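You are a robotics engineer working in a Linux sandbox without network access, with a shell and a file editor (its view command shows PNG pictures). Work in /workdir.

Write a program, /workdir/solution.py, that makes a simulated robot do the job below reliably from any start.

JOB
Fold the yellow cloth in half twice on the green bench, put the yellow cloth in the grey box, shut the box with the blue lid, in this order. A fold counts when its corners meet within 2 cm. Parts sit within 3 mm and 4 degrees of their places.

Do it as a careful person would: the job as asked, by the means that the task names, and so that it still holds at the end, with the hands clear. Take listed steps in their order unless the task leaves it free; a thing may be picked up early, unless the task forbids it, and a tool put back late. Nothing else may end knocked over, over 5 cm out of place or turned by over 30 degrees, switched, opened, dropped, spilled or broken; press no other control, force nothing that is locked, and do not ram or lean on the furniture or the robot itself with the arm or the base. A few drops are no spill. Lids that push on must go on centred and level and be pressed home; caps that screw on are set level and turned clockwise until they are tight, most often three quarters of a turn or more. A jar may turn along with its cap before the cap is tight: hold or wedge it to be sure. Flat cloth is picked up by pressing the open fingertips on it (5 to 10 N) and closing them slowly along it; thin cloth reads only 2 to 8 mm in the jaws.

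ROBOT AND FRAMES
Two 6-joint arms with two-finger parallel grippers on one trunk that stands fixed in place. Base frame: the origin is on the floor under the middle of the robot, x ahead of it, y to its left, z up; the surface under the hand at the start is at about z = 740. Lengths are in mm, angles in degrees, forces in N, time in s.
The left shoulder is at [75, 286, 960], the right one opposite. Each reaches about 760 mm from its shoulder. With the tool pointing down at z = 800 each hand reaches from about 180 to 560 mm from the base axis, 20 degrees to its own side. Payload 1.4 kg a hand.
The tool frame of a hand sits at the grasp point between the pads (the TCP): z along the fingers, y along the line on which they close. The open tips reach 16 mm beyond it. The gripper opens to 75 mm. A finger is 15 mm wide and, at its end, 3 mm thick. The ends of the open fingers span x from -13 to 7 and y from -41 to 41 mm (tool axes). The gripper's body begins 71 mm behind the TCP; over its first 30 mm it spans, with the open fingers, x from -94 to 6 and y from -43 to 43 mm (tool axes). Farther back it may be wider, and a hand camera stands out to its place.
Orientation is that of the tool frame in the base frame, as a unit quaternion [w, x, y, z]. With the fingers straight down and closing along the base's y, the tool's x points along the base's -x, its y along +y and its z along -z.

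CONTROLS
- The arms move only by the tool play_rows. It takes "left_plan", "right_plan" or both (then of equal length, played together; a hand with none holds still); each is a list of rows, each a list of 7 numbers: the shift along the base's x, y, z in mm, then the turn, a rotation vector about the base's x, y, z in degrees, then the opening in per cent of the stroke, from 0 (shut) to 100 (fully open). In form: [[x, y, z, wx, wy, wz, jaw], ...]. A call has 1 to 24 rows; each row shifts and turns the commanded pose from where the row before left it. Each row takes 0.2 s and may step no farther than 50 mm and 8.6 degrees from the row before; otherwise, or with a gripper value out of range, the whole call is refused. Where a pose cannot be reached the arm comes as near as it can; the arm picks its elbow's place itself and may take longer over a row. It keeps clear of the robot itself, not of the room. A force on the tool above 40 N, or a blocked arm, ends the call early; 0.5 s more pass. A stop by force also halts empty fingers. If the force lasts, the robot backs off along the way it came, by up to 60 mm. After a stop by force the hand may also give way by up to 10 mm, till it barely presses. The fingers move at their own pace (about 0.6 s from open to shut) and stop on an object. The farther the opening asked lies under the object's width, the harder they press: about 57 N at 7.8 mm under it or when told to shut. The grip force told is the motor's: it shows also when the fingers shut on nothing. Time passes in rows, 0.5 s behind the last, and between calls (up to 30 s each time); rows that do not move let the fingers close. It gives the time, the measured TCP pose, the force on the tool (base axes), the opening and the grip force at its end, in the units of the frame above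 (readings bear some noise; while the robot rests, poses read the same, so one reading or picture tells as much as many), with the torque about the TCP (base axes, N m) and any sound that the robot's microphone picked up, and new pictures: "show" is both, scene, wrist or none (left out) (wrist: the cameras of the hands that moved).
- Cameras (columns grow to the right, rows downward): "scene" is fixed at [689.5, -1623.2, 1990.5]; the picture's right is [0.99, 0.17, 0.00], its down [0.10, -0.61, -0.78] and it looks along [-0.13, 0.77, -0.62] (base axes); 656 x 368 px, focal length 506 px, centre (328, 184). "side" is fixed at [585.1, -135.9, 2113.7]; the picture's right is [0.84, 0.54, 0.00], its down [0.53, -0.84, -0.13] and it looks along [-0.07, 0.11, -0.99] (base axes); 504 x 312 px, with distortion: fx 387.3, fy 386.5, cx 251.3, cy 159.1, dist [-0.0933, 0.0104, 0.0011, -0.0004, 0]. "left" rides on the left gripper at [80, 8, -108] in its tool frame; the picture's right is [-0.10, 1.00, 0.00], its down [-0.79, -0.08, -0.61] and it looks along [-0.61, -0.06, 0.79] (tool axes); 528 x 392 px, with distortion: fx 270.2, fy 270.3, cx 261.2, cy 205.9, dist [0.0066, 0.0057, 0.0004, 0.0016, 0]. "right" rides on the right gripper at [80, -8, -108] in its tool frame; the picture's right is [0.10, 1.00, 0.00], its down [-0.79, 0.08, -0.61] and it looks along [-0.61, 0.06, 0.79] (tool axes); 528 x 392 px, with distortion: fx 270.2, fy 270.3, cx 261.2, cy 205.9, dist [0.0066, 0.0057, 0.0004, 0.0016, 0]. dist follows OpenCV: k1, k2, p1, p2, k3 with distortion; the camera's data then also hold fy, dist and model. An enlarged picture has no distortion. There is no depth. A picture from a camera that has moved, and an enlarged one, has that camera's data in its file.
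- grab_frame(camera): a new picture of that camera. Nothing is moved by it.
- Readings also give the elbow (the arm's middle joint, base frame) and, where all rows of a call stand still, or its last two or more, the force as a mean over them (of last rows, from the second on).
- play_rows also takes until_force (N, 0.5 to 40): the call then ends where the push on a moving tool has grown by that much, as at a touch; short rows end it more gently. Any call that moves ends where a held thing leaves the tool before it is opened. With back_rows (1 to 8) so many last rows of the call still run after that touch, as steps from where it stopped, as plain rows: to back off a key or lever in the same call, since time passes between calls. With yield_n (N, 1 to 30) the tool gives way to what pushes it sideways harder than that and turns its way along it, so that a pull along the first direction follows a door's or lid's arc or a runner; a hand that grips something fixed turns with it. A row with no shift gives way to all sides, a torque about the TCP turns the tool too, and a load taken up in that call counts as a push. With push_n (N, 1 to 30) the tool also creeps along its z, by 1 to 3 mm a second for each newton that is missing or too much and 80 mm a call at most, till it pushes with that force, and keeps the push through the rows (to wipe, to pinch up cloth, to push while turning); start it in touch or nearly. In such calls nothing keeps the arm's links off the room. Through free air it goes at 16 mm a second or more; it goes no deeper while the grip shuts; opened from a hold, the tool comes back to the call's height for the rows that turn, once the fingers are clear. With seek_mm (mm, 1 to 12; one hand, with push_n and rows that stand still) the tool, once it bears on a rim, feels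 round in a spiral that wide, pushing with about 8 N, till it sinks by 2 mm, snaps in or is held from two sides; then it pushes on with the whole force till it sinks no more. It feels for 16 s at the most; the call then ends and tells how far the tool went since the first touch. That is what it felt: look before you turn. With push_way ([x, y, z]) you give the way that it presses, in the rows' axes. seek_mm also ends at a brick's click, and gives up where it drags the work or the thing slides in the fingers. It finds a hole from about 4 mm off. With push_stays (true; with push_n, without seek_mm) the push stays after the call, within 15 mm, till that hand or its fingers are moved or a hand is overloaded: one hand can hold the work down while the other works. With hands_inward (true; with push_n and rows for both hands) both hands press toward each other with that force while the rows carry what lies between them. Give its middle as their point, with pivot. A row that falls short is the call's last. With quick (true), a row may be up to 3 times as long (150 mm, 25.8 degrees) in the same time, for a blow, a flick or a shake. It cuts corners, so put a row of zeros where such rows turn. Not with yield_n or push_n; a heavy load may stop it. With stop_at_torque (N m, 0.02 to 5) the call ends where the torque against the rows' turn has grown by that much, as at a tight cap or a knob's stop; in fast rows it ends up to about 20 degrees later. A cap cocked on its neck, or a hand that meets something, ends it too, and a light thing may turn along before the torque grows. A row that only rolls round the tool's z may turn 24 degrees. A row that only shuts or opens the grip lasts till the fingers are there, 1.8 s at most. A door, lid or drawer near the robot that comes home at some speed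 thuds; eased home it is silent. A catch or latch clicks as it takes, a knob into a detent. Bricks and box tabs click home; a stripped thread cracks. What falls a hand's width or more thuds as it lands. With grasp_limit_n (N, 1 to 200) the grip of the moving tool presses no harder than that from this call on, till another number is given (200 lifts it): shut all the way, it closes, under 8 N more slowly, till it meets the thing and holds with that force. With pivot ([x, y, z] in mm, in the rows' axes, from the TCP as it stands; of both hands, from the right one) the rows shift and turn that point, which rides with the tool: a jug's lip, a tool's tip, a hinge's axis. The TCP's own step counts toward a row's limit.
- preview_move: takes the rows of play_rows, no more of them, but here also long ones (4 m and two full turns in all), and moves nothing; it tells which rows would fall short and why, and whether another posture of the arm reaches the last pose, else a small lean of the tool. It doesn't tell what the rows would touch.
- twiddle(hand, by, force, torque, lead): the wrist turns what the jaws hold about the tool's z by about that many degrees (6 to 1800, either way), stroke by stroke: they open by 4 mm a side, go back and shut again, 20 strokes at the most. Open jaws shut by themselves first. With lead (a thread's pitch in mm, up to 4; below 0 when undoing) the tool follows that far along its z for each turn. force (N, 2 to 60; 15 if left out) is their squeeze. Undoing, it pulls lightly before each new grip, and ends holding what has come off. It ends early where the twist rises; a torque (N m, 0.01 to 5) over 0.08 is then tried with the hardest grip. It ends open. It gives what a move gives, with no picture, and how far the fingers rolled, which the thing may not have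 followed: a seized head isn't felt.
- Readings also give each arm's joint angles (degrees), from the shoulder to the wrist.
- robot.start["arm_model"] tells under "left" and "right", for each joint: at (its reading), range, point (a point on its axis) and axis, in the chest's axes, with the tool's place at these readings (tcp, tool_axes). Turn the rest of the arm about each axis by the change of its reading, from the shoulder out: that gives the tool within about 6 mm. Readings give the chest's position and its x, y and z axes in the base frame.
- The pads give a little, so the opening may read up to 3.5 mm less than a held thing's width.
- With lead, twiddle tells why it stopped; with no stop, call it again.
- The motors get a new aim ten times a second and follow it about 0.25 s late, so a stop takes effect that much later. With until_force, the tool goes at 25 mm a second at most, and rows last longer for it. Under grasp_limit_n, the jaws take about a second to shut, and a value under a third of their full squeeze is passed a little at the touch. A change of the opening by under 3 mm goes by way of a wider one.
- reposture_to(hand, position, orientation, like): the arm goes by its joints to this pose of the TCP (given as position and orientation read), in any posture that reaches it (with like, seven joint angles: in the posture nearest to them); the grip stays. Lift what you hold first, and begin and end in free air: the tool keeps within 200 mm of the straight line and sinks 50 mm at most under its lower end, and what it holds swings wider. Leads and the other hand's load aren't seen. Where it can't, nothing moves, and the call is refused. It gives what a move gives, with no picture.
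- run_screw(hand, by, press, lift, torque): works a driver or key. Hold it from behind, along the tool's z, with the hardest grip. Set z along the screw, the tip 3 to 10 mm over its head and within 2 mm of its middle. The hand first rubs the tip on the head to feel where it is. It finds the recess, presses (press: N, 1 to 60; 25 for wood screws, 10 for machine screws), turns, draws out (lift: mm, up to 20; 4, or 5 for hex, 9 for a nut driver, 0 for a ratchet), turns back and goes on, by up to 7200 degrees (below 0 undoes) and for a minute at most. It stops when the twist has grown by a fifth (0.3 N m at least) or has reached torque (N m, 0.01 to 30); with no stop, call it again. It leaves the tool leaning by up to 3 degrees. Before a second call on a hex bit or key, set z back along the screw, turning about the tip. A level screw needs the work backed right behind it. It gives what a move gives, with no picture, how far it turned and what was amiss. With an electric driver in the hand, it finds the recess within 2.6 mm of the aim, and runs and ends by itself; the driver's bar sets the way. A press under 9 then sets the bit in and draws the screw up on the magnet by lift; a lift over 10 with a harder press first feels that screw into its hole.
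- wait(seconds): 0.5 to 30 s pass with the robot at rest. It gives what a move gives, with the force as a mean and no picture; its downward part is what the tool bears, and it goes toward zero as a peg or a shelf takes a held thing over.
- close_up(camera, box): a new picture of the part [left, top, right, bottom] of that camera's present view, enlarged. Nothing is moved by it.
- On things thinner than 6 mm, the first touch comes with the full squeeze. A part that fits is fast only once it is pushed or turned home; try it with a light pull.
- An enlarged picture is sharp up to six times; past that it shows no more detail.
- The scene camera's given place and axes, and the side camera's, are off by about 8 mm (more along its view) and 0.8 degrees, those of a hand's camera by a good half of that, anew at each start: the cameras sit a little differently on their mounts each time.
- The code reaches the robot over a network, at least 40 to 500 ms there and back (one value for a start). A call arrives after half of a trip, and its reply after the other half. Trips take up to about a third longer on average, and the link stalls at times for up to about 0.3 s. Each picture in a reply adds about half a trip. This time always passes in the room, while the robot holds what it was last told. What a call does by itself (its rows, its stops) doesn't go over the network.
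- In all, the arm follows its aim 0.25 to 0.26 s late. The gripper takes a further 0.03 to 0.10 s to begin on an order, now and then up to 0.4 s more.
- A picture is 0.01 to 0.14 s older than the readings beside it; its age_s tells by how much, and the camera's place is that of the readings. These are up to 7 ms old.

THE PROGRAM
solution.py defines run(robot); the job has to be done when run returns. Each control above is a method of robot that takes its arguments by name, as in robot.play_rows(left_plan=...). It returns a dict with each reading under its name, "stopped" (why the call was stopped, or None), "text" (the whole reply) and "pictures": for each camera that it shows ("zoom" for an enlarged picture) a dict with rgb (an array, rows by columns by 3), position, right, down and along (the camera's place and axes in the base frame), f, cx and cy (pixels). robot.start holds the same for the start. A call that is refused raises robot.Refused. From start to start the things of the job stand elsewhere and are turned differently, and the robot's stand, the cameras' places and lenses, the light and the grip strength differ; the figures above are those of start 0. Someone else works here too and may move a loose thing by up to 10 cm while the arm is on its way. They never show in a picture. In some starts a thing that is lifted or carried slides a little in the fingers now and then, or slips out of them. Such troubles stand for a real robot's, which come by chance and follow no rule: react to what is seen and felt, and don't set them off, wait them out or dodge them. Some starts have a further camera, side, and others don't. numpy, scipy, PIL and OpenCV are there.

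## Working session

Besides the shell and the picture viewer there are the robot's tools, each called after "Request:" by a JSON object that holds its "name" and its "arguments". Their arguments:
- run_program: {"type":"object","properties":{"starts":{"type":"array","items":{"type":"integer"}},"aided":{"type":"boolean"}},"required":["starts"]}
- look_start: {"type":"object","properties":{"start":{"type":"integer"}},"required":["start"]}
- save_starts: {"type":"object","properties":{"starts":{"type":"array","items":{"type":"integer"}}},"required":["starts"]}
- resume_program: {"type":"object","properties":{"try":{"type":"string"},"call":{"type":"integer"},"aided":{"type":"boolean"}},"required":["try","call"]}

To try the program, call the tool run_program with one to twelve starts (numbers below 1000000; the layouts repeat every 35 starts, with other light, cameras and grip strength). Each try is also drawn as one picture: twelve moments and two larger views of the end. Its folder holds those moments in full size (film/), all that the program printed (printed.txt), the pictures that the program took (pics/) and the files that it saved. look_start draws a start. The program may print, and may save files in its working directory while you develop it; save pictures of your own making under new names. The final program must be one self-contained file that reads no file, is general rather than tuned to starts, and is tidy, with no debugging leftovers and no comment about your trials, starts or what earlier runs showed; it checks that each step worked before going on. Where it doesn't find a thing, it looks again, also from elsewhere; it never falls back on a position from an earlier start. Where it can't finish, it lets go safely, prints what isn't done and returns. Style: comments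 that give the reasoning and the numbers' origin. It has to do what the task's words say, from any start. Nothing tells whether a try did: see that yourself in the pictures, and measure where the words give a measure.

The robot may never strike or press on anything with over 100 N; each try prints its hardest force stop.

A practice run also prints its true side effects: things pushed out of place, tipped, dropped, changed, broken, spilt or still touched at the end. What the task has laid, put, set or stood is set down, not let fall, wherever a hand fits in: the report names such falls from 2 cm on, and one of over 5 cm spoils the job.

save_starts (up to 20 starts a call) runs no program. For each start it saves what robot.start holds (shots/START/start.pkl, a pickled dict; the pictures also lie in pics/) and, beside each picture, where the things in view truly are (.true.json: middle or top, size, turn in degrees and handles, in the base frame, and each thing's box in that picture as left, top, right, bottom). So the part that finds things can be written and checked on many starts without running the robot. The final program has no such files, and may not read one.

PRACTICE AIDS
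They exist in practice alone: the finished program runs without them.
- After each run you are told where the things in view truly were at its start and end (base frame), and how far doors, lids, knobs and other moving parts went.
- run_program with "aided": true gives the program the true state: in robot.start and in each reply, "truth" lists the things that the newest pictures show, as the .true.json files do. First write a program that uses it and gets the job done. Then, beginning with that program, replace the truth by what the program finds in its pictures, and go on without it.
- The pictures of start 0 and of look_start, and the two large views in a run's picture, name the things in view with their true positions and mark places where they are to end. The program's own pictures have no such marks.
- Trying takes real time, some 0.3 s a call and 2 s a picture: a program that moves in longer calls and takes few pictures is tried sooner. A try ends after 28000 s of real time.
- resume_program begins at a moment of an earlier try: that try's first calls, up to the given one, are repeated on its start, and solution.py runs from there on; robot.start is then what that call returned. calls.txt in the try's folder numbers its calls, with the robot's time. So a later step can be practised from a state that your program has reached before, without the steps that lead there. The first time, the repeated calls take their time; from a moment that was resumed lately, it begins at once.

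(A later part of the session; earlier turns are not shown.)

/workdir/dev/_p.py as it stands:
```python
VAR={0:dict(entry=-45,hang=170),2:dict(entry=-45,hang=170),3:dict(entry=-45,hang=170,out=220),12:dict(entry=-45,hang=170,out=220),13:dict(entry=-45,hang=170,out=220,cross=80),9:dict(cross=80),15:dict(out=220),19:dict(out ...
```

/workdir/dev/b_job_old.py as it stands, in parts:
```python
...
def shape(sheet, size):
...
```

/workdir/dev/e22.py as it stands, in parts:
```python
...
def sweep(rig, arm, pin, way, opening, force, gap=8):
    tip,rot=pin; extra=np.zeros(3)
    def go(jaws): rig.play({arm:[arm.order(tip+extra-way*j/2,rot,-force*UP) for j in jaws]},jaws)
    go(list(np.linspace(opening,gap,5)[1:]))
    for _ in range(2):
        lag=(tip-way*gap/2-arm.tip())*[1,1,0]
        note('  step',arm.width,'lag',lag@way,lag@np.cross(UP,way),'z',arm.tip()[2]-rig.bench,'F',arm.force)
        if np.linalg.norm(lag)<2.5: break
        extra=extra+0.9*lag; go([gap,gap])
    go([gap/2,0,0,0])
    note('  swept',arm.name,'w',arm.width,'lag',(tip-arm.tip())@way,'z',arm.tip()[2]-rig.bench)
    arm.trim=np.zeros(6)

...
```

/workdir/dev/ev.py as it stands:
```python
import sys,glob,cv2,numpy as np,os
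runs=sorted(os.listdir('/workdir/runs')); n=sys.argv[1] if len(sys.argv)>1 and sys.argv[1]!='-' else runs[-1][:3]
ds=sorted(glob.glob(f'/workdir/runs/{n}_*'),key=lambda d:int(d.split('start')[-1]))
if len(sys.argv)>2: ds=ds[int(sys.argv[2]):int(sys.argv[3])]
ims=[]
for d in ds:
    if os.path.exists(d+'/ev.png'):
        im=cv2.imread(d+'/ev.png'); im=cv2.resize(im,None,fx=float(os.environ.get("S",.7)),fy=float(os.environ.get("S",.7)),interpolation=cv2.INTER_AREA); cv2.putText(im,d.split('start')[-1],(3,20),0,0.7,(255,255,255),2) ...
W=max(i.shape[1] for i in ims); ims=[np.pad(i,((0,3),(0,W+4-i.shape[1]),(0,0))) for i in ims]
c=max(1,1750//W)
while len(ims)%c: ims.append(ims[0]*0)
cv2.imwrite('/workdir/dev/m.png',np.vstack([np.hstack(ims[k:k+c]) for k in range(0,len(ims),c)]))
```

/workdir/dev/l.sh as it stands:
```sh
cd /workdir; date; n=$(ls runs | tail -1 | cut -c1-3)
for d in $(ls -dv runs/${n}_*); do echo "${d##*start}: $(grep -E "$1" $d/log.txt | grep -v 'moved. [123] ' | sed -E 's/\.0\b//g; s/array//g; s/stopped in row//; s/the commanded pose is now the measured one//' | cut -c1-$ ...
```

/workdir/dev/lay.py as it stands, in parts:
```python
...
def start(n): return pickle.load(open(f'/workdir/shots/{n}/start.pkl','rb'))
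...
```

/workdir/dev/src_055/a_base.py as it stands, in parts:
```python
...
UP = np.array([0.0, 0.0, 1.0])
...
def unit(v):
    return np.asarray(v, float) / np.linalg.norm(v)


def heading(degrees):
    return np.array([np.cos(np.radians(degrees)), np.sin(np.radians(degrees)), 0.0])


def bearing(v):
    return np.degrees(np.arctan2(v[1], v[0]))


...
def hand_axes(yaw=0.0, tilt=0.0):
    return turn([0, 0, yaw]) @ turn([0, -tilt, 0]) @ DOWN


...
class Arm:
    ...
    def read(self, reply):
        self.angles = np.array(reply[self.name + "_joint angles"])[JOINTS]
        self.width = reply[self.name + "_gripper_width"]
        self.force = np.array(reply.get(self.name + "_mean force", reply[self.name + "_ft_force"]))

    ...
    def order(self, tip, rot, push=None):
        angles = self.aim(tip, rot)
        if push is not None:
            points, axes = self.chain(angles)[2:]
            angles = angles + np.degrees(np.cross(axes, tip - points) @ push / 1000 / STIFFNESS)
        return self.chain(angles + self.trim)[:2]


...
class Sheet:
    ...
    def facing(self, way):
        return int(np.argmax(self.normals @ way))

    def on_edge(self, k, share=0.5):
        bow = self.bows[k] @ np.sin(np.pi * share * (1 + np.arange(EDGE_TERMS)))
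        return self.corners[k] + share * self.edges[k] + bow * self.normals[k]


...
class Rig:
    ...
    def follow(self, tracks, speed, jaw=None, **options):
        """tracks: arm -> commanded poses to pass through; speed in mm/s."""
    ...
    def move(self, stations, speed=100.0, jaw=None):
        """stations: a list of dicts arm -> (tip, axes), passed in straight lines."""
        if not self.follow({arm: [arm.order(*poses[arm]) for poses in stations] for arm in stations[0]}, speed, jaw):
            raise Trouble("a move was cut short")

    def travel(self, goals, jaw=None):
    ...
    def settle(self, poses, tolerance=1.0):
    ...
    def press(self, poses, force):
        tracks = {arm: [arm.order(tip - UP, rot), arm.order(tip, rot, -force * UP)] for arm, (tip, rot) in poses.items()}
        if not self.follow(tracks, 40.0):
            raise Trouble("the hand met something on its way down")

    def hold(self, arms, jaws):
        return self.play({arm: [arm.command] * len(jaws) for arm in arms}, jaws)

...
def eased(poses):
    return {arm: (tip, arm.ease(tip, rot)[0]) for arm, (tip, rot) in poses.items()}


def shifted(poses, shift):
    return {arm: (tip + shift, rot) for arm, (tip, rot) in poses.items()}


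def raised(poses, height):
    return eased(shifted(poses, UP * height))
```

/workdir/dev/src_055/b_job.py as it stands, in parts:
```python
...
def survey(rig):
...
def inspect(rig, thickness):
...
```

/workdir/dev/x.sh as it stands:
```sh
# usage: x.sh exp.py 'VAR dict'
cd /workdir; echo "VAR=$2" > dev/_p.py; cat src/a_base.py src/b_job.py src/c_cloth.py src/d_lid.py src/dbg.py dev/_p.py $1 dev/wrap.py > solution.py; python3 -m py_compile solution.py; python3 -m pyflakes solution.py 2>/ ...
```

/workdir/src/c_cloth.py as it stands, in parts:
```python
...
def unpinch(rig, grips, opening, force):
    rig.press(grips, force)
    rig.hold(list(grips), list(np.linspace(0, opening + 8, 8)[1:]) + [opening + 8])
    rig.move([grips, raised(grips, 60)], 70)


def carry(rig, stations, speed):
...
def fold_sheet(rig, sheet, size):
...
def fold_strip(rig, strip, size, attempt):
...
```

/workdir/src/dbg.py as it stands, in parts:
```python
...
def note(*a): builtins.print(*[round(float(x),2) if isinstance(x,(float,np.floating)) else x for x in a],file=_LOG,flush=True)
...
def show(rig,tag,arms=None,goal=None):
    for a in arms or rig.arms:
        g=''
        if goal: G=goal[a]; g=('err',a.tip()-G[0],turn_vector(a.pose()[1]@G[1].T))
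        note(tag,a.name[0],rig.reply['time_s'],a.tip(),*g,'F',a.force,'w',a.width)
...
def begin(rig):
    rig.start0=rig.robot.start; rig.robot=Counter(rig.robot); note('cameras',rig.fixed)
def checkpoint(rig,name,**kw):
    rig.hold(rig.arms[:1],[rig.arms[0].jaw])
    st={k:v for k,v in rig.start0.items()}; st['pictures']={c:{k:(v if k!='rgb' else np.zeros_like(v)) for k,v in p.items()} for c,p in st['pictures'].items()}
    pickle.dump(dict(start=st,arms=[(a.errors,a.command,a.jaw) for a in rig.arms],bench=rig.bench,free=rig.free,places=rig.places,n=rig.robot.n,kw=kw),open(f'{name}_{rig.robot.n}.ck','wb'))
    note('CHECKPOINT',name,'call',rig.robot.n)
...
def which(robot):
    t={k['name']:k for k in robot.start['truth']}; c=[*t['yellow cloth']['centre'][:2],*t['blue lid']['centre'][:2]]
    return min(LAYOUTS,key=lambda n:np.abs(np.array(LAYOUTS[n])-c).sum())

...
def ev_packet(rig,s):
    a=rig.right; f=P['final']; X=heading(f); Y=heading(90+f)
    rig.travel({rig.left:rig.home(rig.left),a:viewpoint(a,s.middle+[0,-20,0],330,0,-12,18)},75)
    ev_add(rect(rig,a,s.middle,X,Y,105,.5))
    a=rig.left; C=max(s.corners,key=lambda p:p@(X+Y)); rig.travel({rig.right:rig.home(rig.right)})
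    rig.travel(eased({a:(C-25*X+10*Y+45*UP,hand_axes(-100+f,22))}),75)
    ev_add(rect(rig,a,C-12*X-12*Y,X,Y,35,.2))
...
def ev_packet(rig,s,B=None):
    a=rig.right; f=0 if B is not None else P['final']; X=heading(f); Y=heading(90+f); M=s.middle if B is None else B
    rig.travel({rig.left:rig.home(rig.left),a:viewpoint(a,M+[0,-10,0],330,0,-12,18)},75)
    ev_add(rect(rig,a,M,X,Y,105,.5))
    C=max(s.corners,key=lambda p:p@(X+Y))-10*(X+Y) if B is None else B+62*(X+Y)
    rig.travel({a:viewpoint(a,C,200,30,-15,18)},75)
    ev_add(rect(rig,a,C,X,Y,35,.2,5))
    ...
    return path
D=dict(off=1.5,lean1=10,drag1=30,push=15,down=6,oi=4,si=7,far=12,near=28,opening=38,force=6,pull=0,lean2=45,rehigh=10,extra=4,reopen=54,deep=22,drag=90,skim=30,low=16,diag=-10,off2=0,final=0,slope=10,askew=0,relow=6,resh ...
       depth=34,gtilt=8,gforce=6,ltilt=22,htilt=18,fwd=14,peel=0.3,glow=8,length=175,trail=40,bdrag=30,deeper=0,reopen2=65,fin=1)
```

```bash
cd /workdir && ls runs | tail -12; python3 - <<'E'
import cv2,numpy as np,glob
ims=[]
for s in (9,13,15,2,12):
    d=glob.glob(f'runs/061_*start{s}')[0]; im=cv2.imread(d+'/ev.png'); cv2.putText(im,str(s),(3,20),0,0.7,(255,255,255),2); ims.append(im)
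W=max(i.shape[1] for i in ims); cv2.imwrite('dev/m.png',np.vstack([np.pad(i,((0,3),(0,W-i.shape[1]),(0,0))) for i in ims]))
E
bash dev/l.sh 'extents|regrip |gather|corner'
```

```text
060_start90
060_start94
061_start0
061_start12
061_start13
061_start15
061_start19
061_start2
061_start20
061_start24
061_start3
061_start9
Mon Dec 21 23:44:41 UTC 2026
0: extents [[133, 131], [135, None]] 2.1 6.6|regrip [123, 120] 3.7 1.8|corner 49.05 [8.8 8.8 0. ] 15|gather 3.8|gather 4.7|
2: extents [[136, 133], [132, 135]] 5.4 1.5|regrip [122, 123] 5.8 1.5|corner 49.11 [4.  9.2 0. ] 10|gather 3.4|gather 5|
3: extents [[137, 134], [130, 136]] 2.2 6.4|regrip [135, 128] 3.3 1.9|corner 54.36 [11.7  6.4  0. ] 15|gather 3.1|gather 5.3|
9: extents [[136, 133], [130, None]] 2.4 2.1|regrip [124, 125] 4.4 1.5|corner 55.52 [1.  5.2 0. ] 15|gather 3.7|gather 4.7|
12: extents [[137, 132], [128, 154]] 4.6 3.3|regrip [125, 123] 3.9 2|corner 52.9 [5.  9.3 0. ] 15|gather 5|gather 6.4|
13: extents [[139, 132], [135, 147]] 3.1 1.7|regrip [125, 124] 4.1 1.7|corner 48.88 [4.6 2.7 0. ] 10|gather 3.9|gather 4.2|
15: extents [[130, 129], [130, 146]] 2.3 2.5|regrip [123, 122] 3 1.9|corner 53.14 [0.7 9.3 0. ] 10|gather 3.4|gather 4.4|
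19: extents [[130, None], [133, None]] 2 3.3|regrip [131, 117] 4.3 2.7|corner 46.59 [ 5.1 11.5  0. ] 10|gather 3.1|gather 4.7|
20: extents [[130, 143], [131, None]] 0 1.9|extents [[131, 134], [129, 132]] 1.7 3.1|corner 2.79 [13.2  3.5  0. ] 20|gather 2.5|gather 0|
24: extents [[136, 134], [131, 136]] 5.6 3.7|regrip [125, 124] 4.2 2.1|corner 48.8 [ 5.6 13.   0. ] 15|gather 3.1|gather 4.6|
```

View /workdir/dev/m.png

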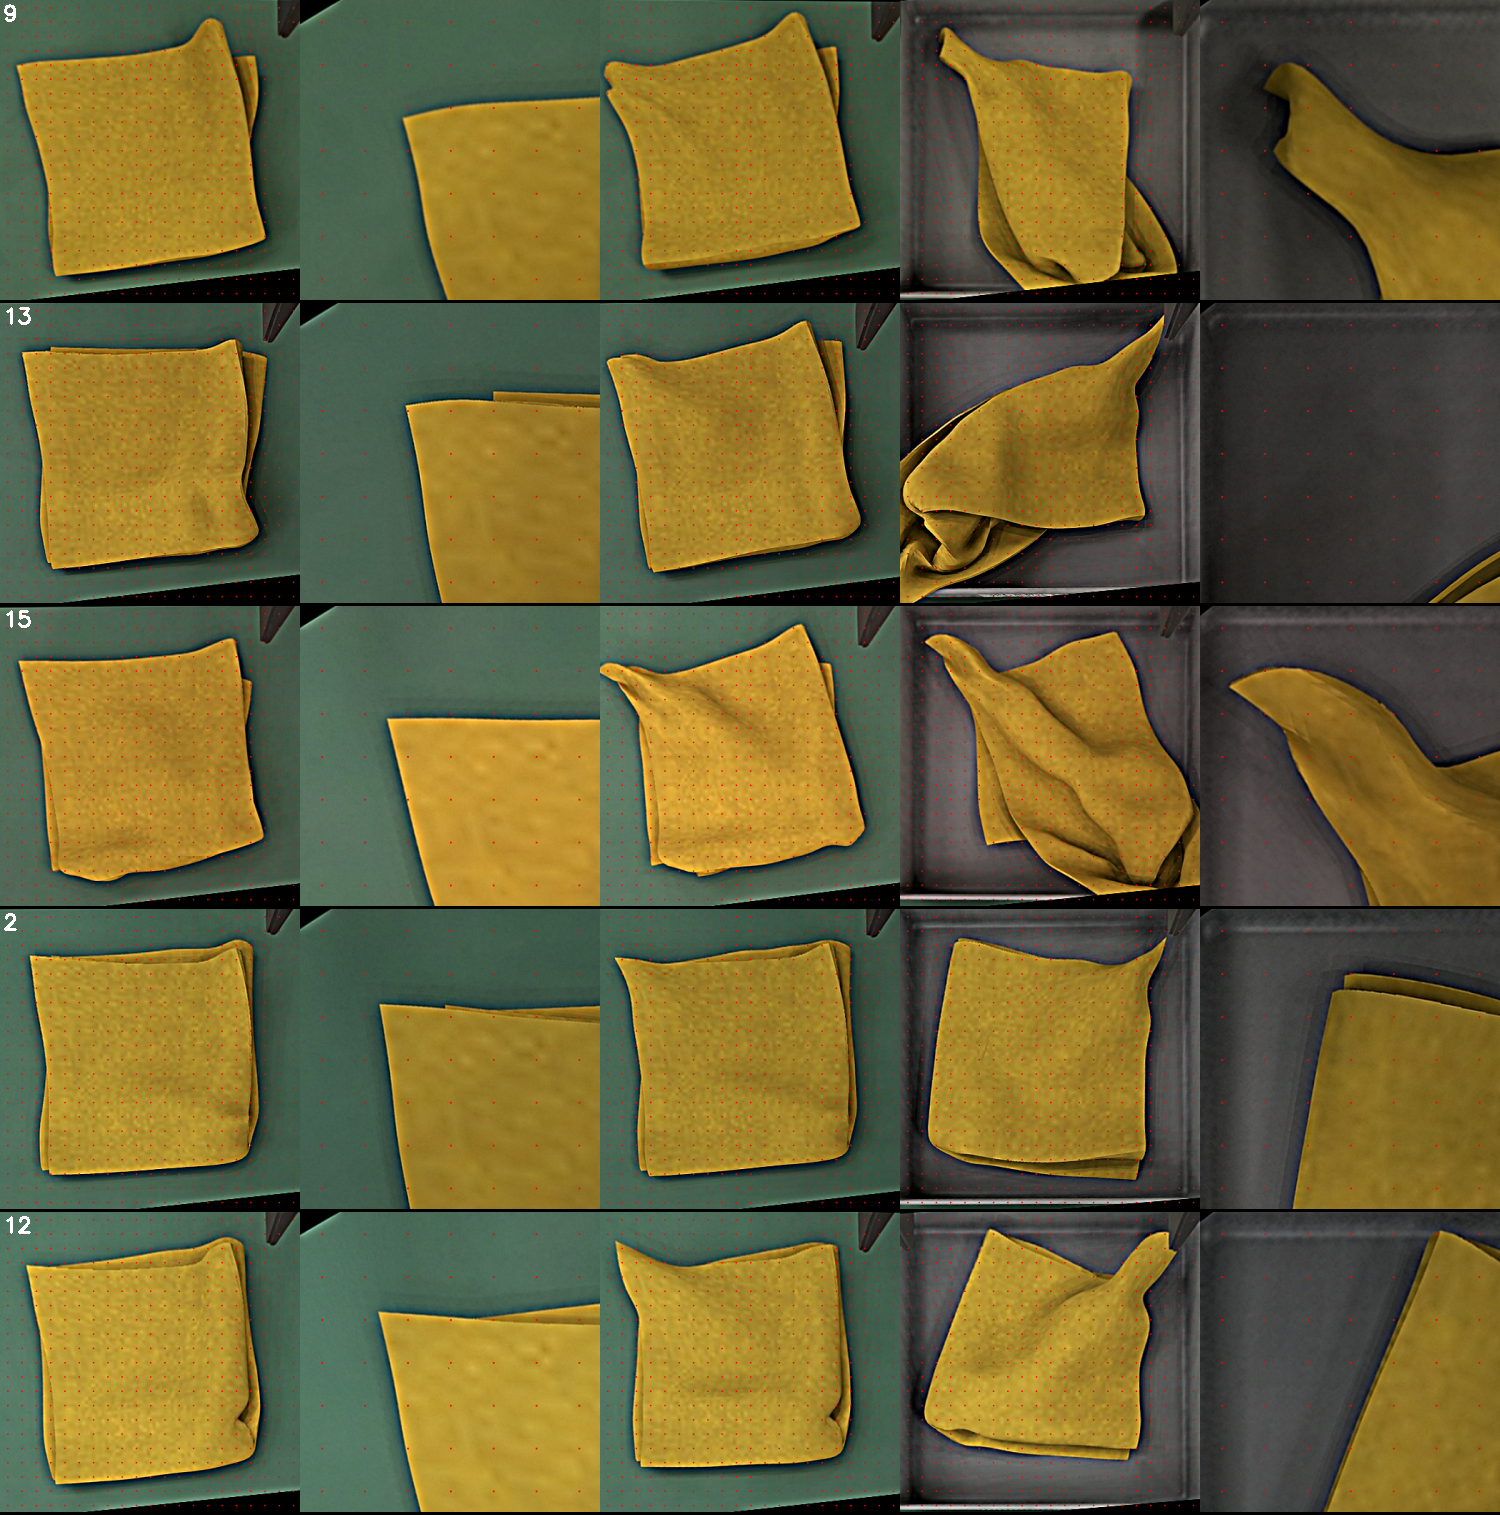

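```bash
cd /workdir && cat >> src/c_cloth.py <<'E'


def draw_back(rig, packet, distance):
    arm, k = rig.right, packet.facing(heading(-90))
    along = unit(packet.edges[k])
    spot = packet.on_edge(k, P["rx"] / packet.lengths[k]) - P["ry"] * packet.normals[k] + 5 * UP
    poses = eased({arm: (spot, hand_axes(bearing(along), 8))})
    rig.travel(raised(poses, 75), P["rjaw"])
    rig.move([shifted(poses, 35 * UP)], 70)
    rig.settle(shifted(poses, 35 * UP), 1.5)
    rig.move([shifted(poses, 4 * UP)], 50)
    rig.press(poses, P["rforce"])
    show(rig, "roll0", [arm], poses)  #D
    tip, rot = poses[arm]
    rig.follow({arm: [arm.order(tip - t * distance * along, rot, -P["rforce"] * UP) for t in (0.5, 1)]}, 25)
    poses = shifted(poses, -distance * along)
    show(rig, "roll1", [arm], poses)  #D
    rig.move([poses, raised(poses, 40), raised(poses, 75)], 60)
E
python3 - <<'E'
import re
s=open('/workdir/src/dbg.py').read()
s=s.replace("deeper=0,reopen2=65,fin=1)","deeper=0,reopen2=65,fin=1,rx=38,ry=16,rforce=3,rjaw=0,rd=18)").replace("entry=45,out=185,hang=235","entry=-45,out=200,hang=170")
open('/workdir/src/dbg.py','w').write(s)
s=open('/workdir/src/c_cloth.py').read()
s=s.replace("""    rig.hold(list(grips), list(np.linspace(0, opening + 8, 8)[1:]) + [opening + 8])
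    rig.move([grips, raised(grips, 60)], 70)
""","""    rig.hold(list(grips), list(np.linspace(0, opening + 8, 8)[1:]) + [opening + 8])
    apart = {arm: (tip + 40 * rot[:, 0] * [1, 1, 0], rot) for arm, (tip, rot) in grips.items()}
    rig.move([grips, raised(grips, 40), raised(apart, 90)], 70)
""")
open('/workdir/src/c_cloth.py','w').write(s)
E
cat > dev/f3.py <<'E'
def run(robot):
    global P
    rig=Rig(robot); begin(rig); V=VAR.get(which(robot),{}); R=np.random.default_rng(int(abs(robot.start['pictures']['scene']['position'][0])*1000)); V={**{k:v[R.integers(len(v))] for k,v in VAR.get('rand',{}).items()},**V}; P={**D,**VAR.get('all',{}),**V}; note('VAR',V)
    sheet=survey(rig); size=sheet.lengths.mean()
    fold_sheet(rig,sheet,size); sheet=inspect(rig,10.0)
    if sheet.lengths.min()>250: fold_sheet(rig,sheet,size); sheet=inspect(rig,10.0)
    checkpoint(rig,'s1',sheet=(sheet.corners,sheet.bows),size=size)
    for attempt in range(3):
        try: fold_strip(rig,sheet,size,attempt); break
        except Trouble as t: note('TROUBLE',t); sheet=inspect(rig,10.0)
    sheet=inspect(rig,10.0); ev_packet(rig,sheet)
    checkpoint(rig,'s2',sheet=(sheet.corners,sheet.bows),size=size)
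    draw_back(rig,sheet,P['rd'])
    sheet=inspect(rig,10.0); ev_packet(rig,sheet)
    checkpoint(rig,'s3',sheet=(sheet.corners,sheet.bows),size=size)
E
bash dev/x.sh dev/f3.py "{'all':dict(),9:dict(rx=38),13:dict(rx=38),15:dict(rx=55),2:dict(rx=55),12:dict(rx=28),24:dict(rx=28),0:dict(rx=38,rforce=5),3:dict(rx=55,rforce=5),19:dict(rx=38,ry=24),20:dict(rx=38,rforce=1.5)}"
```

```text
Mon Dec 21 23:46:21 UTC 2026
```

Request:
{"name": "run_program", "arguments": {"starts": [9,13,15,2,12,24,0,3,19,20], "aided": true}}

```text
start 9: the program ran to its end; ended at 143 s after 87 calls; force stops 0; side effects: none; picture: runs/062_start9/film.png
truly, at the start (base frame, mm): yellow cloth middle [396.0, -46.0, 741.0]; green bench top [549.0, 0.0, 740.0], turned -90.0 degrees; box top [400.0, -320.0, 744.0], turned -90.0 degrees; blue lid middle [459.0, 301.0, 758.0], turned -161.0 degrees; grey box middle [400.0, -320.0, 762.0], turned -90.0 degrees
truly, at the end (base frame, mm): yellow cloth middle [435.0, -41.0, 747.0]; green bench top [549.0, 0.0, 740.0], turned -90.0 degrees; box top [400.0, -320.0, 744.0], turned -90.0 degrees; blue lid middle [459.0, 301.0, 758.0], turned -161.0 degrees; grey box middle [400.0, -320.0, 762.0], turned -90.0 degrees

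start 13: the program ran to its end; ended at 147 s after 91 calls; force stops 0; side effects: none; picture: runs/062_start13/film.png
truly, at the start (base frame, mm): yellow cloth middle [426.0, -17.0, 741.0]; green bench top [599.0, 0.0, 740.0], turned -90.0 degrees; box top [450.0, -320.0, 744.0], turned -90.0 degrees; blue lid middle [504.0, 355.0, 758.0], turned 124.0 degrees; grey box middle [450.0, -320.0, 762.0], turned -90.0 degrees
truly, at the end (base frame, mm): yellow cloth middle [422.0, -3.0, 747.0]; green bench top [599.0, 0.0, 740.0], turned -90.0 degrees; box top [450.0, -320.0, 744.0], turned -90.0 degrees; blue lid middle [504.0, 355.0, 758.0], turned 124.0 degrees; grey box middle [450.0, -320.0, 762.0], turned -90.0 degrees

start 15: the program ran to its end; ended at 161 s after 93 calls; force stops 0; side effects: none; picture: runs/062_start15/film.png
truly, at the start (base frame, mm): yellow cloth middle [434.0, -15.0, 741.0]; green bench top [599.0, 0.0, 740.0], turned -90.0 degrees; box top [450.0, -320.0, 744.0], turned -90.0 degrees; blue lid middle [448.0, 346.0, 758.0], turned -45.0 degrees; grey box middle [450.0, -320.0, 762.0], turned -90.0 degrees
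truly, at the end (base frame, mm): yellow cloth middle [430.0, -6.0, 745.0]; green bench top [599.0, 0.0, 740.0], turned -90.0 degrees; box top [450.0, -320.0, 744.0], turned -90.0 degrees; blue lid middle [448.0, 346.0, 758.0], turned -45.0 degrees; grey box middle [450.0, -320.0, 762.0], turned -90.0 degrees

start 2: the program ran to its end; ended at 158 s after 90 calls; force stops 0; side effects: none; picture: runs/062_start2/film.png
truly, at the start (base frame, mm): yellow cloth middle [447.0, -26.0, 741.0]; green bench top [549.0, -50.0, 740.0], turned -90.0 degrees; box top [400.0, -370.0, 744.0], turned -90.0 degrees; blue lid middle [412.0, 326.0, 758.0], turned -103.0 degrees; grey box middle [400.0, -370.0, 762.0], turned -90.0 degrees
truly, at the end (base frame, mm): yellow cloth middle [432.0, -23.0, 744.0]; green bench top [549.0, -50.0, 740.0], turned -90.0 degrees; box top [400.0, -370.0, 744.0], turned -90.0 degrees; blue lid middle [412.0, 326.0, 758.0], turned -103.0 degrees; grey box middle [400.0, -370.0, 762.0], turned -90.0 degrees

start 12: the program ran to its end; ended at 154 s after 91 calls; force stops 0; side effects: none; picture: runs/062_start12/film.png
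truly, at the start (base frame, mm): yellow cloth middle [458.0, -19.0, 741.0]; green bench top [599.0, 0.0, 740.0], turned -90.0 degrees; box top [450.0, -320.0, 744.0], turned -90.0 degrees; blue lid middle [472.0, 371.0, 758.0], turned 111.0 degrees; grey box middle [450.0, -320.0, 762.0], turned -90.0 degrees
truly, at the end (base frame, mm): yellow cloth middle [432.0, 14.0, 745.0]; green bench top [599.0, 0.0, 740.0], turned -90.0 degrees; box top [450.0, -320.0, 744.0], turned -90.0 degrees; blue lid middle [472.0, 371.0, 758.0], turned 111.0 degrees; grey box middle [450.0, -320.0, 762.0], turned -90.0 degrees

start 24: the program ran to its end; ended at 183 s after 91 calls; force stops 0; side effects: none; picture: runs/062_start24/film.png
truly, at the start (base frame, mm): yellow cloth middle [454.0, -19.0, 741.0]; green bench top [599.0, 0.0, 740.0], turned -90.0 degrees; box top [450.0, -320.0, 744.0], turned -90.0 degrees; blue lid middle [629.0, 313.0, 758.0], turned -155.0 degrees; grey box middle [450.0, -320.0, 762.0], turned -90.0 degrees
truly, at the end (base frame, mm): yellow cloth middle [438.0, 12.0, 745.0]; green bench top [599.0, 0.0, 740.0], turned -90.0 degrees; box top [450.0, -320.0, 744.0], turned -90.0 degrees; blue lid middle [629.0, 313.0, 758.0], turned -155.0 degrees; grey box middle [450.0, -320.0, 762.0], turned -90.0 degrees

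start 0: the program ran to its end; ended at 150 s after 90 calls; force stops 0; side effects: none; picture: runs/062_start0/film.png
truly, at the start (base frame, mm): yellow cloth middle [379.0, -26.0, 741.0]; green bench top [549.0, 0.0, 740.0], turned -90.0 degrees; box top [400.0, -320.0, 744.0], turned -90.0 degrees; blue lid middle [392.0, 344.0, 758.0], turned -119.0 degrees; grey box middle [400.0, -320.0, 762.0], turned -90.0 degrees
truly, at the end (base frame, mm): yellow cloth middle [449.0, 4.0, 744.0]; green bench top [549.0, 0.0, 740.0], turned -90.0 degrees; box top [400.0, -320.0, 744.0], turned -90.0 degrees; blue lid middle [392.0, 344.0, 758.0], turned -119.0 degrees; grey box middle [400.0, -320.0, 762.0], turned -90.0 degrees

start 3: the program ran to its end; ended at 148 s after 92 calls; force stops 0; side effects: none; picture: runs/062_start3/film.png
truly, at the start (base frame, mm): yellow cloth middle [392.0, 21.0, 741.0]; green bench top [549.0, 0.0, 740.0], turned -90.0 degrees; box top [400.0, -320.0, 744.0], turned -90.0 degrees; blue lid middle [432.0, 356.0, 758.0], turned 54.0 degrees; grey box middle [400.0, -320.0, 762.0], turned -90.0 degrees
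truly, at the end (base frame, mm): yellow cloth middle [432.0, 20.0, 748.0]; green bench top [549.0, 0.0, 740.0], turned -90.0 degrees; box top [400.0, -320.0, 744.0], turned -90.0 degrees; blue lid middle [432.0, 356.0, 758.0], turned 54.0 degrees; grey box middle [400.0, -320.0, 762.0], turned -90.0 degrees

start 19: the program ran to its end; ended at 134 s after 90 calls; force stops 0; side effects: none; picture: runs/062_start19/film.png
truly, at the start (base frame, mm): yellow cloth middle [464.0, -10.0, 741.0]; green bench top [649.0, -50.0, 740.0], turned -90.0 degrees; box top [500.0, -370.0, 744.0], turned -90.0 degrees; blue lid middle [498.0, 382.0, 758.0], turned -126.0 degrees; grey box middle [500.0, -370.0, 762.0], turned -90.0 degrees
truly, at the end (base frame, mm): yellow cloth middle [456.0, -25.0, 745.0]; green bench top [649.0, -50.0, 740.0], turned -90.0 degrees; box top [500.0, -370.0, 744.0], turned -90.0 degrees; blue lid middle [498.0, 382.0, 758.0], turned -126.0 degrees; grey box middle [500.0, -370.0, 762.0], turned -90.0 degrees

start 20: the program ran to its end; ended at 158 s after 91 calls; force stops 0; side effects: none; picture: runs/062_start20/film.png
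truly, at the start (base frame, mm): yellow cloth middle [449.0, 33.0, 741.0]; green bench top [549.0, 0.0, 740.0], turned -90.0 degrees; box top [400.0, -320.0, 744.0], turned -90.0 degrees; blue lid middle [538.0, 372.0, 758.0], turned 163.0 degrees; grey box middle [400.0, -320.0, 762.0], turned -90.0 degrees
truly, at the end (base frame, mm): yellow cloth middle [426.0, 5.0, 746.0]; green bench top [549.0, 0.0, 740.0], turned -90.0 degrees; box top [400.0, -320.0, 744.0], turned -90.0 degrees; blue lid middle [538.0, 372.0, 758.0], turned 163.0 degrees; grey box middle [400.0, -320.0, 762.0], turned -90.0 degrees
```

```bash
cd /workdir && W=170 bash dev/l.sh 'VAR|TROUBLE|regrip |roll'; S=.7 python3 dev/ev.py
```

```text
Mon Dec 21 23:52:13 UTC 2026
0: VAR {'rx': 38, 'rforce': 5}|regrip [123, 121] 4 1.8|roll0 r 135.3 [433.4 -52.5 743. ] err [-0.  -0.1 -1.3] [ 0.2 -0.3 -0.2] F [-0.9  0.3  5.8] w 0.2|roll1 r 137.1 [431.1 -50.6 743.4] err [15.6  1.5 -0.9] [ 1.  -2.9 -0.6] F [4.7 1.5 6.1] w 0.2|
2: VAR {'rx': 55}|regrip [123, 124] 4.1 1.9|roll0 r 145.1 [424.5 -84.3 744.7] err [-1.5  0.3 -1. ] [ 0.2 -0.  -0. ] F [-0.4 -0.7  4.2] w 0|roll1 r 146.6 [419.4 -82.7 745.1] err [11.3  1.3 -0.6] [ 0.6 -2.2 -0.7] F [3.  0.4 3.4] w 0|
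3: VAR {'rx': 55, 'rforce': 5}|regrip [125, 122] 3.1 1.7|roll0 r 132.7 [436.7 -30.  743.1] err [-0.8  0.2 -2.4] [ 0.  -0.  -0.1] F [0.  0.8 4.6] w 0.2|roll1 r 134.4 [432.3 -29.  743.7] err [12.6  3.6 -1.7] [ 1.1 -2.5 -0.3] F [2.5 2.3 5.7] w 0.2|
9: VAR {'rx': 38}|regrip [136, 133] 2.5 1.8|roll0 r 129.7 [ 431.9 -106.9  742.9] err [-0.1 -0.7 -1.8] [-0.1  0.3 -0.2] F [1.7 0.4 4. ] w 0|roll1 r 131.2 [ 425.1 -102.8  743.2] err [10.9  0.4 -1.5] [ 0.6 -1.5 -0.5] F [5.2 1.1 2. ] w 0|
12: VAR {'rx': 28}|regrip [124, 122] 3.5 2|roll0 r 140.5 [403.  -40.1 746.3] err [-0.3 -1.5  0.5] [-0.   0.1 -0.2] F [-0.4  1.2  2.1] w 0|roll1 r 142.1 [393.9 -37.1 745.6] err [ 8.5 -0.  -0.2] [ 0.3 -1.5 -0.4] F [5.2 1.5 1.8] w 0|
13: VAR {'rx': 38}|regrip [122, 125] 4.1 1.8|roll0 r 133.2 [410.3 -66.5 745.3] err [3.4 0.8 0. ] [-0.1 -0.2 -0.5] F [-0.1 -0.4  2.9] w 0|roll1 r 134.8 [403.1 -64.8 745.2] err [14.1  2.2 -0.1] [ 0.7 -1.8 -0.8] F [ 2.  -0.1  3.2] w 0|
15: VAR {'rx': 55}|regrip [123, 124] 4.2 1.8|roll0 r 144.7 [430.2 -59.7 743.9] err [-0.   0.5 -1.2] [-0.1 -0.  -0.1] F [-3.8 -2.5  3.6] w 0|roll1 r 146.4 [426.5 -58.4 744. ] err [14.3  1.6 -1.1] [ 0.4 -2.3 -0.4] F [2.4 0.3 2.9] w 0|
19: VAR {'rx': 38, 'ry': 24}|regrip [132, 128] 3.5 2.1|roll0 r 120.6 [435.7 -78.1 743.4] err [ 0.2 -1.  -1.1] [-0.  -0.1 -0.1] F [-1.9  0.2  4.5] w 0.2|roll1 r 122.2 [430.5 -76.1 743.7] err [13.   0.3 -0.8] [ 0.9 -2.  -0.6] F [3.  1.  3.2] w 0.2|
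20: VAR {'rx': 38, 'rforce': 1.5}|regrip [143, 123] 3.9 2|roll0 r 142.7 [402.4 -44.9 745.3] err [ 1.1 -0.2 -0.1] [ 0.1 -0.1 -0.1] F [ 0.1 -0.8  2.4] w 0|roll1 r 144.6 [395.3 -42.  744.8] err [11.7 -0.2 -0.7] [ 0.2 -1.6 -0.7] F [ 2.3 -0.1  3.3] w 0|
24: VAR {'rx': 28}|regrip [122, 122] 3.9 1.6|roll0 r 164.5 [407.6 -44.  746.2] err [1.6 1.  0.9] [ 0.2 -0.3 -0.2] F [0.  0.1 3.5] w 0|roll1 r 166.4 [400.5 -42.6 744.9] err [12.5  1.7 -0.5] [ 0.5 -2.2 -0.6] F [2.5 0.9 2.5] w 0|
```

View /workdir/dev/m.png

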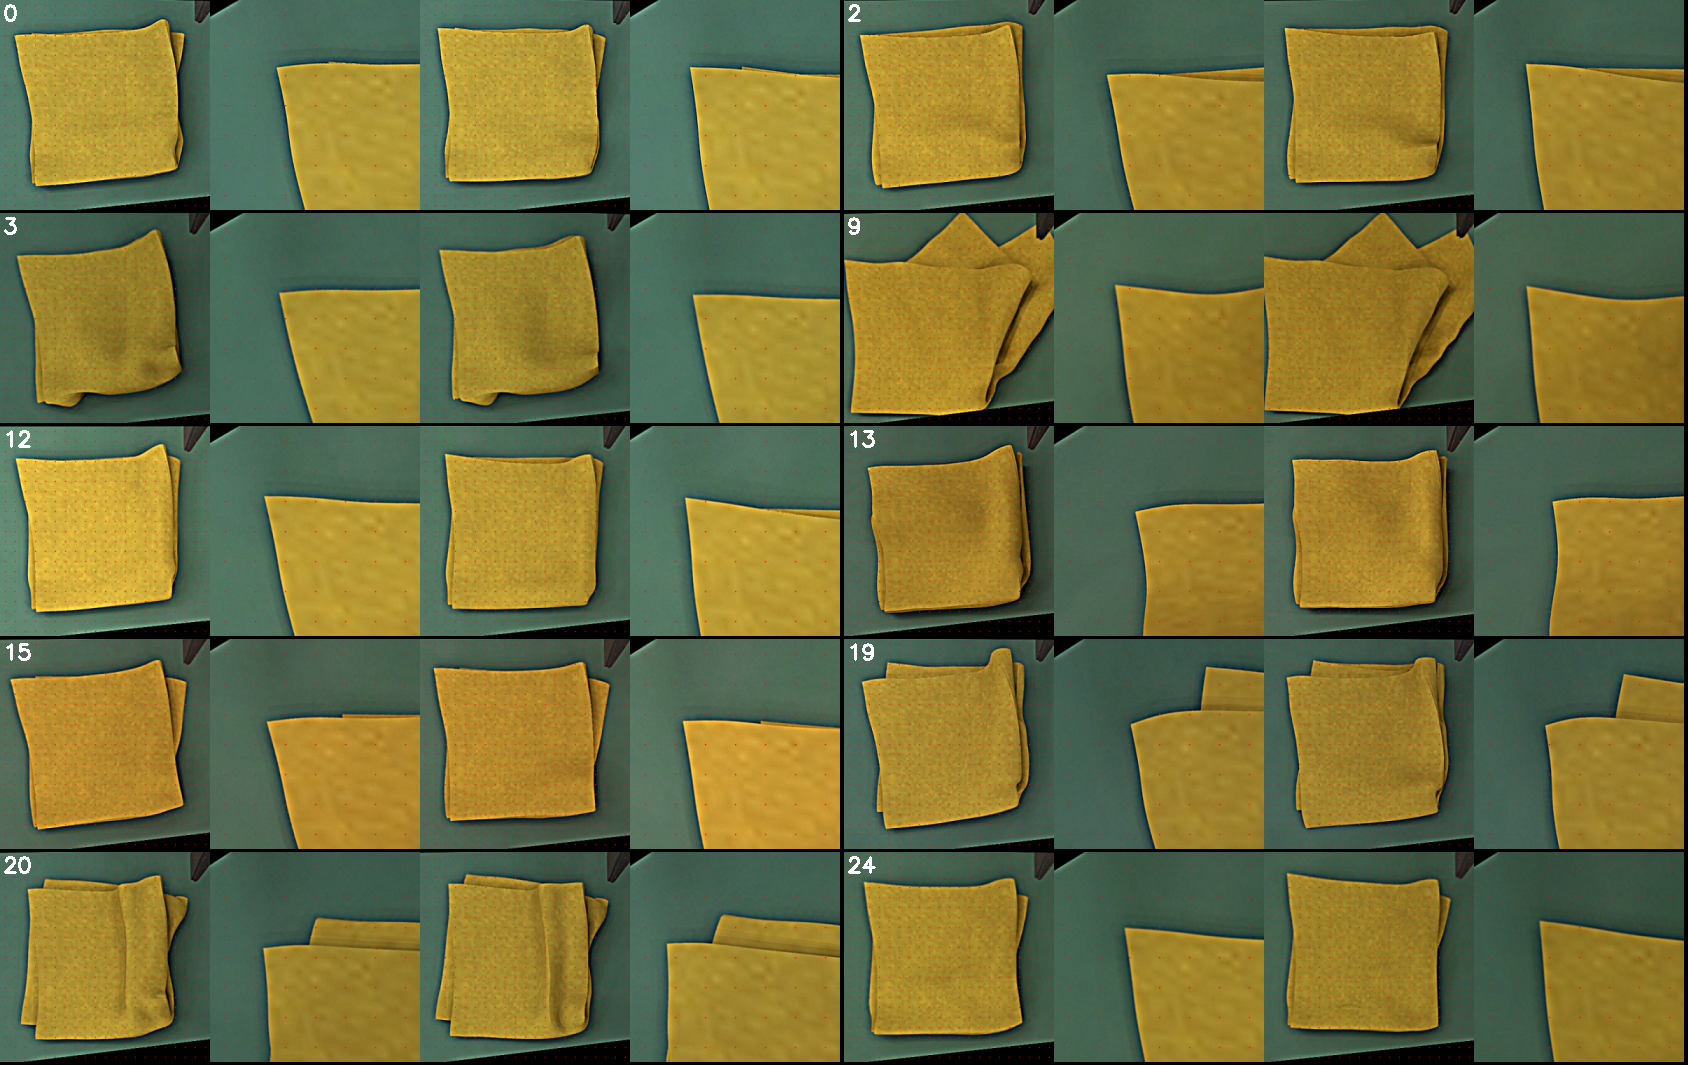

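```bash
cd /workdir && python3 - <<'E'
s=open('src/c_cloth.py').read()
a=s.index("    tip, rot = poses[arm]\n    rig.follow({arm: [arm.order(tip - t * distance")
s=s[:a]+'''    (tip, rot), start, push, led = poses[arm], arm.tip(), -P["rforce"] * UP, 0.0
    for _ in range(4):
        short = distance - (start - arm.tip()) @ along
        if short < 1.5:
            break
        led += short + (6 if led == 0 else 0)
        rig.follow({arm: [arm.order(tip - led * along, rot, push)]}, 25)
        show(rig, "roll1", [arm], poses)  #D
    poses = {arm: (arm.tip(), rot)}
    rig.move([poses], 60)
    rig.move([raised(poses, 40), raised(poses, 75)], 60)
'''
open('src/c_cloth.py','w').write(s)
s=open('dev/f3.py').read()
s=s.replace("""    draw_back(rig,sheet,P['rd'])
    sheet=inspect(rig,10.0); ev_packet(rig,sheet)
""","""    for _ in range(2):
        draw_back(rig,sheet,P['rd'])
        sheet=inspect(rig,10.0); ev_packet(rig,sheet)
""")
open('dev/f3.py','w').write(s)
E
bash dev/x.sh dev/f3.py "{'all':dict(rd=14),9:dict(rx=38),13:dict(rx=38),15:dict(rx=55),2:dict(rx=55),12:dict(rx=28),24:dict(rx=28),0:dict(rx=38,rforce=5),3:dict(rx=75),19:dict(rx=38,ry=24),20:dict(rx=38,rforce=1.5)}"
```

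```text
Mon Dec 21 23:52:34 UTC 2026
```

Request:
{"name": "run_program", "arguments": {"starts": [9,13,15,2,12,24,0,3,19,20], "aided": true}}

```text
start 9: the program ran to its end; ended at 171 s after 108 calls; force stops 0; side effects: none; picture: runs/063_start9/film.png
truly, at the start (base frame, mm): yellow cloth middle [396.0, -46.0, 741.0]; green bench top [549.0, 0.0, 740.0], turned -90.0 degrees; box top [400.0, -320.0, 744.0], turned -90.0 degrees; blue lid middle [459.0, 301.0, 758.0], turned -161.0 degrees; grey box middle [400.0, -320.0, 762.0], turned -90.0 degrees
truly, at the end (base frame, mm): yellow cloth middle [419.0, 3.0, 744.0]; green bench top [549.0, 0.0, 740.0], turned -90.0 degrees; box top [400.0, -320.0, 744.0], turned -90.0 degrees; blue lid middle [459.0, 301.0, 758.0], turned -161.0 degrees; grey box middle [400.0, -320.0, 762.0], turned -90.0 degrees

start 13: the program ran to its end; ended at 183 s after 113 calls; force stops 0; side effects: none; picture: runs/063_start13/film.png
truly, at the start (base frame, mm): yellow cloth middle [426.0, -17.0, 741.0]; green bench top [599.0, 0.0, 740.0], turned -90.0 degrees; box top [450.0, -320.0, 744.0], turned -90.0 degrees; blue lid middle [504.0, 355.0, 758.0], turned 124.0 degrees; grey box middle [450.0, -320.0, 762.0], turned -90.0 degrees
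truly, at the end (base frame, mm): yellow cloth middle [416.0, 2.0, 744.0]; green bench top [599.0, 0.0, 740.0], turned -90.0 degrees; box top [450.0, -320.0, 744.0], turned -90.0 degrees; blue lid middle [504.0, 355.0, 758.0], turned 124.0 degrees; grey box middle [450.0, -320.0, 762.0], turned -90.0 degrees

start 15: the program ran to its end; ended at 207 s after 110 calls; force stops 0; side effects: none; picture: runs/063_start15/film.png
truly, at the start (base frame, mm): yellow cloth middle [434.0, -15.0, 741.0]; green bench top [599.0, 0.0, 740.0], turned -90.0 degrees; box top [450.0, -320.0, 744.0], turned -90.0 degrees; blue lid middle [448.0, 346.0, 758.0], turned -45.0 degrees; grey box middle [450.0, -320.0, 762.0], turned -90.0 degrees
truly, at the end (base frame, mm): yellow cloth middle [423.0, -6.0, 744.0]; green bench top [599.0, 0.0, 740.0], turned -90.0 degrees; box top [450.0, -320.0, 744.0], turned -90.0 degrees; blue lid middle [448.0, 346.0, 758.0], turned -45.0 degrees; grey box middle [450.0, -320.0, 762.0], turned -90.0 degrees

start 2: the program ran to its end; ended at 164 s after 109 calls; force stops 0; side effects: none; picture: runs/063_start2/film.png
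truly, at the start (base frame, mm): yellow cloth middle [447.0, -26.0, 741.0]; green bench top [549.0, -50.0, 740.0], turned -90.0 degrees; box top [400.0, -370.0, 744.0], turned -90.0 degrees; blue lid middle [412.0, 326.0, 758.0], turned -103.0 degrees; grey box middle [400.0, -370.0, 762.0], turned -90.0 degrees
truly, at the end (base frame, mm): yellow cloth middle [424.0, -20.0, 744.0]; green bench top [549.0, -50.0, 740.0], turned -90.0 degrees; box top [400.0, -370.0, 744.0], turned -90.0 degrees; blue lid middle [412.0, 326.0, 758.0], turned -103.0 degrees; grey box middle [400.0, -370.0, 762.0], turned -90.0 degrees

start 12: the program ran to its end; ended at 169 s after 108 calls; force stops 0; side effects: none; picture: runs/063_start12/film.png
truly, at the start (base frame, mm): yellow cloth middle [458.0, -19.0, 741.0]; green bench top [599.0, 0.0, 740.0], turned -90.0 degrees; box top [450.0, -320.0, 744.0], turned -90.0 degrees; blue lid middle [472.0, 371.0, 758.0], turned 111.0 degrees; grey box middle [450.0, -320.0, 762.0], turned -90.0 degrees
truly, at the end (base frame, mm): yellow cloth middle [434.0, -12.0, 745.0]; green bench top [599.0, 0.0, 740.0], turned -90.0 degrees; box top [450.0, -320.0, 744.0], turned -90.0 degrees; blue lid middle [472.0, 371.0, 758.0], turned 111.0 degrees; grey box middle [450.0, -320.0, 762.0], turned -90.0 degrees

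start 24: the program ran to its end; ended at 215 s after 110 calls; force stops 0; side effects: none; picture: runs/063_start24/film.png
truly, at the start (base frame, mm): yellow cloth middle [454.0, -19.0, 741.0]; green bench top [599.0, 0.0, 740.0], turned -90.0 degrees; box top [450.0, -320.0, 744.0], turned -90.0 degrees; blue lid middle [629.0, 313.0, 758.0], turned -155.0 degrees; grey box middle [450.0, -320.0, 762.0], turned -90.0 degrees
truly, at the end (base frame, mm): yellow cloth middle [431.0, 8.0, 745.0]; green bench top [599.0, 0.0, 740.0], turned -90.0 degrees; box top [450.0, -320.0, 744.0], turned -90.0 degrees; blue lid middle [629.0, 313.0, 758.0], turned -155.0 degrees; grey box middle [450.0, -320.0, 762.0], turned -90.0 degrees

start 0: the program ran to its end; ended at 184 s after 113 calls; force stops 0; side effects: none; picture: runs/063_start0/film.png
truly, at the start (base frame, mm): yellow cloth middle [379.0, -26.0, 741.0]; green bench top [549.0, 0.0, 740.0], turned -90.0 degrees; box top [400.0, -320.0, 744.0], turned -90.0 degrees; blue lid middle [392.0, 344.0, 758.0], turned -119.0 degrees; grey box middle [400.0, -320.0, 762.0], turned -90.0 degrees
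truly, at the end (base frame, mm): yellow cloth middle [431.0, 19.0, 747.0]; green bench top [549.0, 0.0, 740.0], turned -90.0 degrees; box top [400.0, -320.0, 744.0], turned -90.0 degrees; blue lid middle [392.0, 344.0, 758.0], turned -119.0 degrees; grey box middle [400.0, -320.0, 762.0], turned -90.0 degrees

start 3: the program ran to its end; ended at 183 s after 107 calls; force stops 0; side effects: none; picture: runs/063_start3/film.png
truly, at the start (base frame, mm): yellow cloth middle [392.0, 21.0, 741.0]; green bench top [549.0, 0.0, 740.0], turned -90.0 degrees; box top [400.0, -320.0, 744.0], turned -90.0 degrees; blue lid middle [432.0, 356.0, 758.0], turned 54.0 degrees; grey box middle [400.0, -320.0, 762.0], turned -90.0 degrees
truly, at the end (base frame, mm): yellow cloth middle [427.0, 24.0, 745.0]; green bench top [549.0, 0.0, 740.0], turned -90.0 degrees; box top [400.0, -320.0, 744.0], turned -90.0 degrees; blue lid middle [432.0, 356.0, 758.0], turned 54.0 degrees; grey box middle [400.0, -320.0, 762.0], turned -90.0 degrees

start 19: the program ran to its end; ended at 172 s after 107 calls; force stops 0; side effects: none; picture: runs/063_start19/film.png
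truly, at the start (base frame, mm): yellow cloth middle [464.0, -10.0, 741.0]; green bench top [649.0, -50.0, 740.0], turned -90.0 degrees; box top [500.0, -370.0, 744.0], turned -90.0 degrees; blue lid middle [498.0, 382.0, 758.0], turned -126.0 degrees; grey box middle [500.0, -370.0, 762.0], turned -90.0 degrees
truly, at the end (base frame, mm): yellow cloth middle [440.0, -29.0, 747.0]; green bench top [649.0, -50.0, 740.0], turned -90.0 degrees; box top [500.0, -370.0, 744.0], turned -90.0 degrees; blue lid middle [498.0, 382.0, 758.0], turned -126.0 degrees; grey box middle [500.0, -370.0, 762.0], turned -90.0 degrees

start 20: the program ran to its end; ended at 189 s after 110 calls; force stops 0; side effects: none; picture: runs/063_start20/film.png
truly, at the start (base frame, mm): yellow cloth middle [449.0, 33.0, 741.0]; green bench top [549.0, 0.0, 740.0], turned -90.0 degrees; box top [400.0, -320.0, 744.0], turned -90.0 degrees; blue lid middle [538.0, 372.0, 758.0], turned 163.0 degrees; grey box middle [400.0, -320.0, 762.0], turned -90.0 degrees
truly, at the end (base frame, mm): yellow cloth middle [413.0, 11.0, 744.0]; green bench top [549.0, 0.0, 740.0], turned -90.0 degrees; box top [400.0, -320.0, 744.0], turned -90.0 degrees; blue lid middle [538.0, 372.0, 758.0], turned 163.0 degrees; grey box middle [400.0, -320.0, 762.0], turned -90.0 degrees
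```

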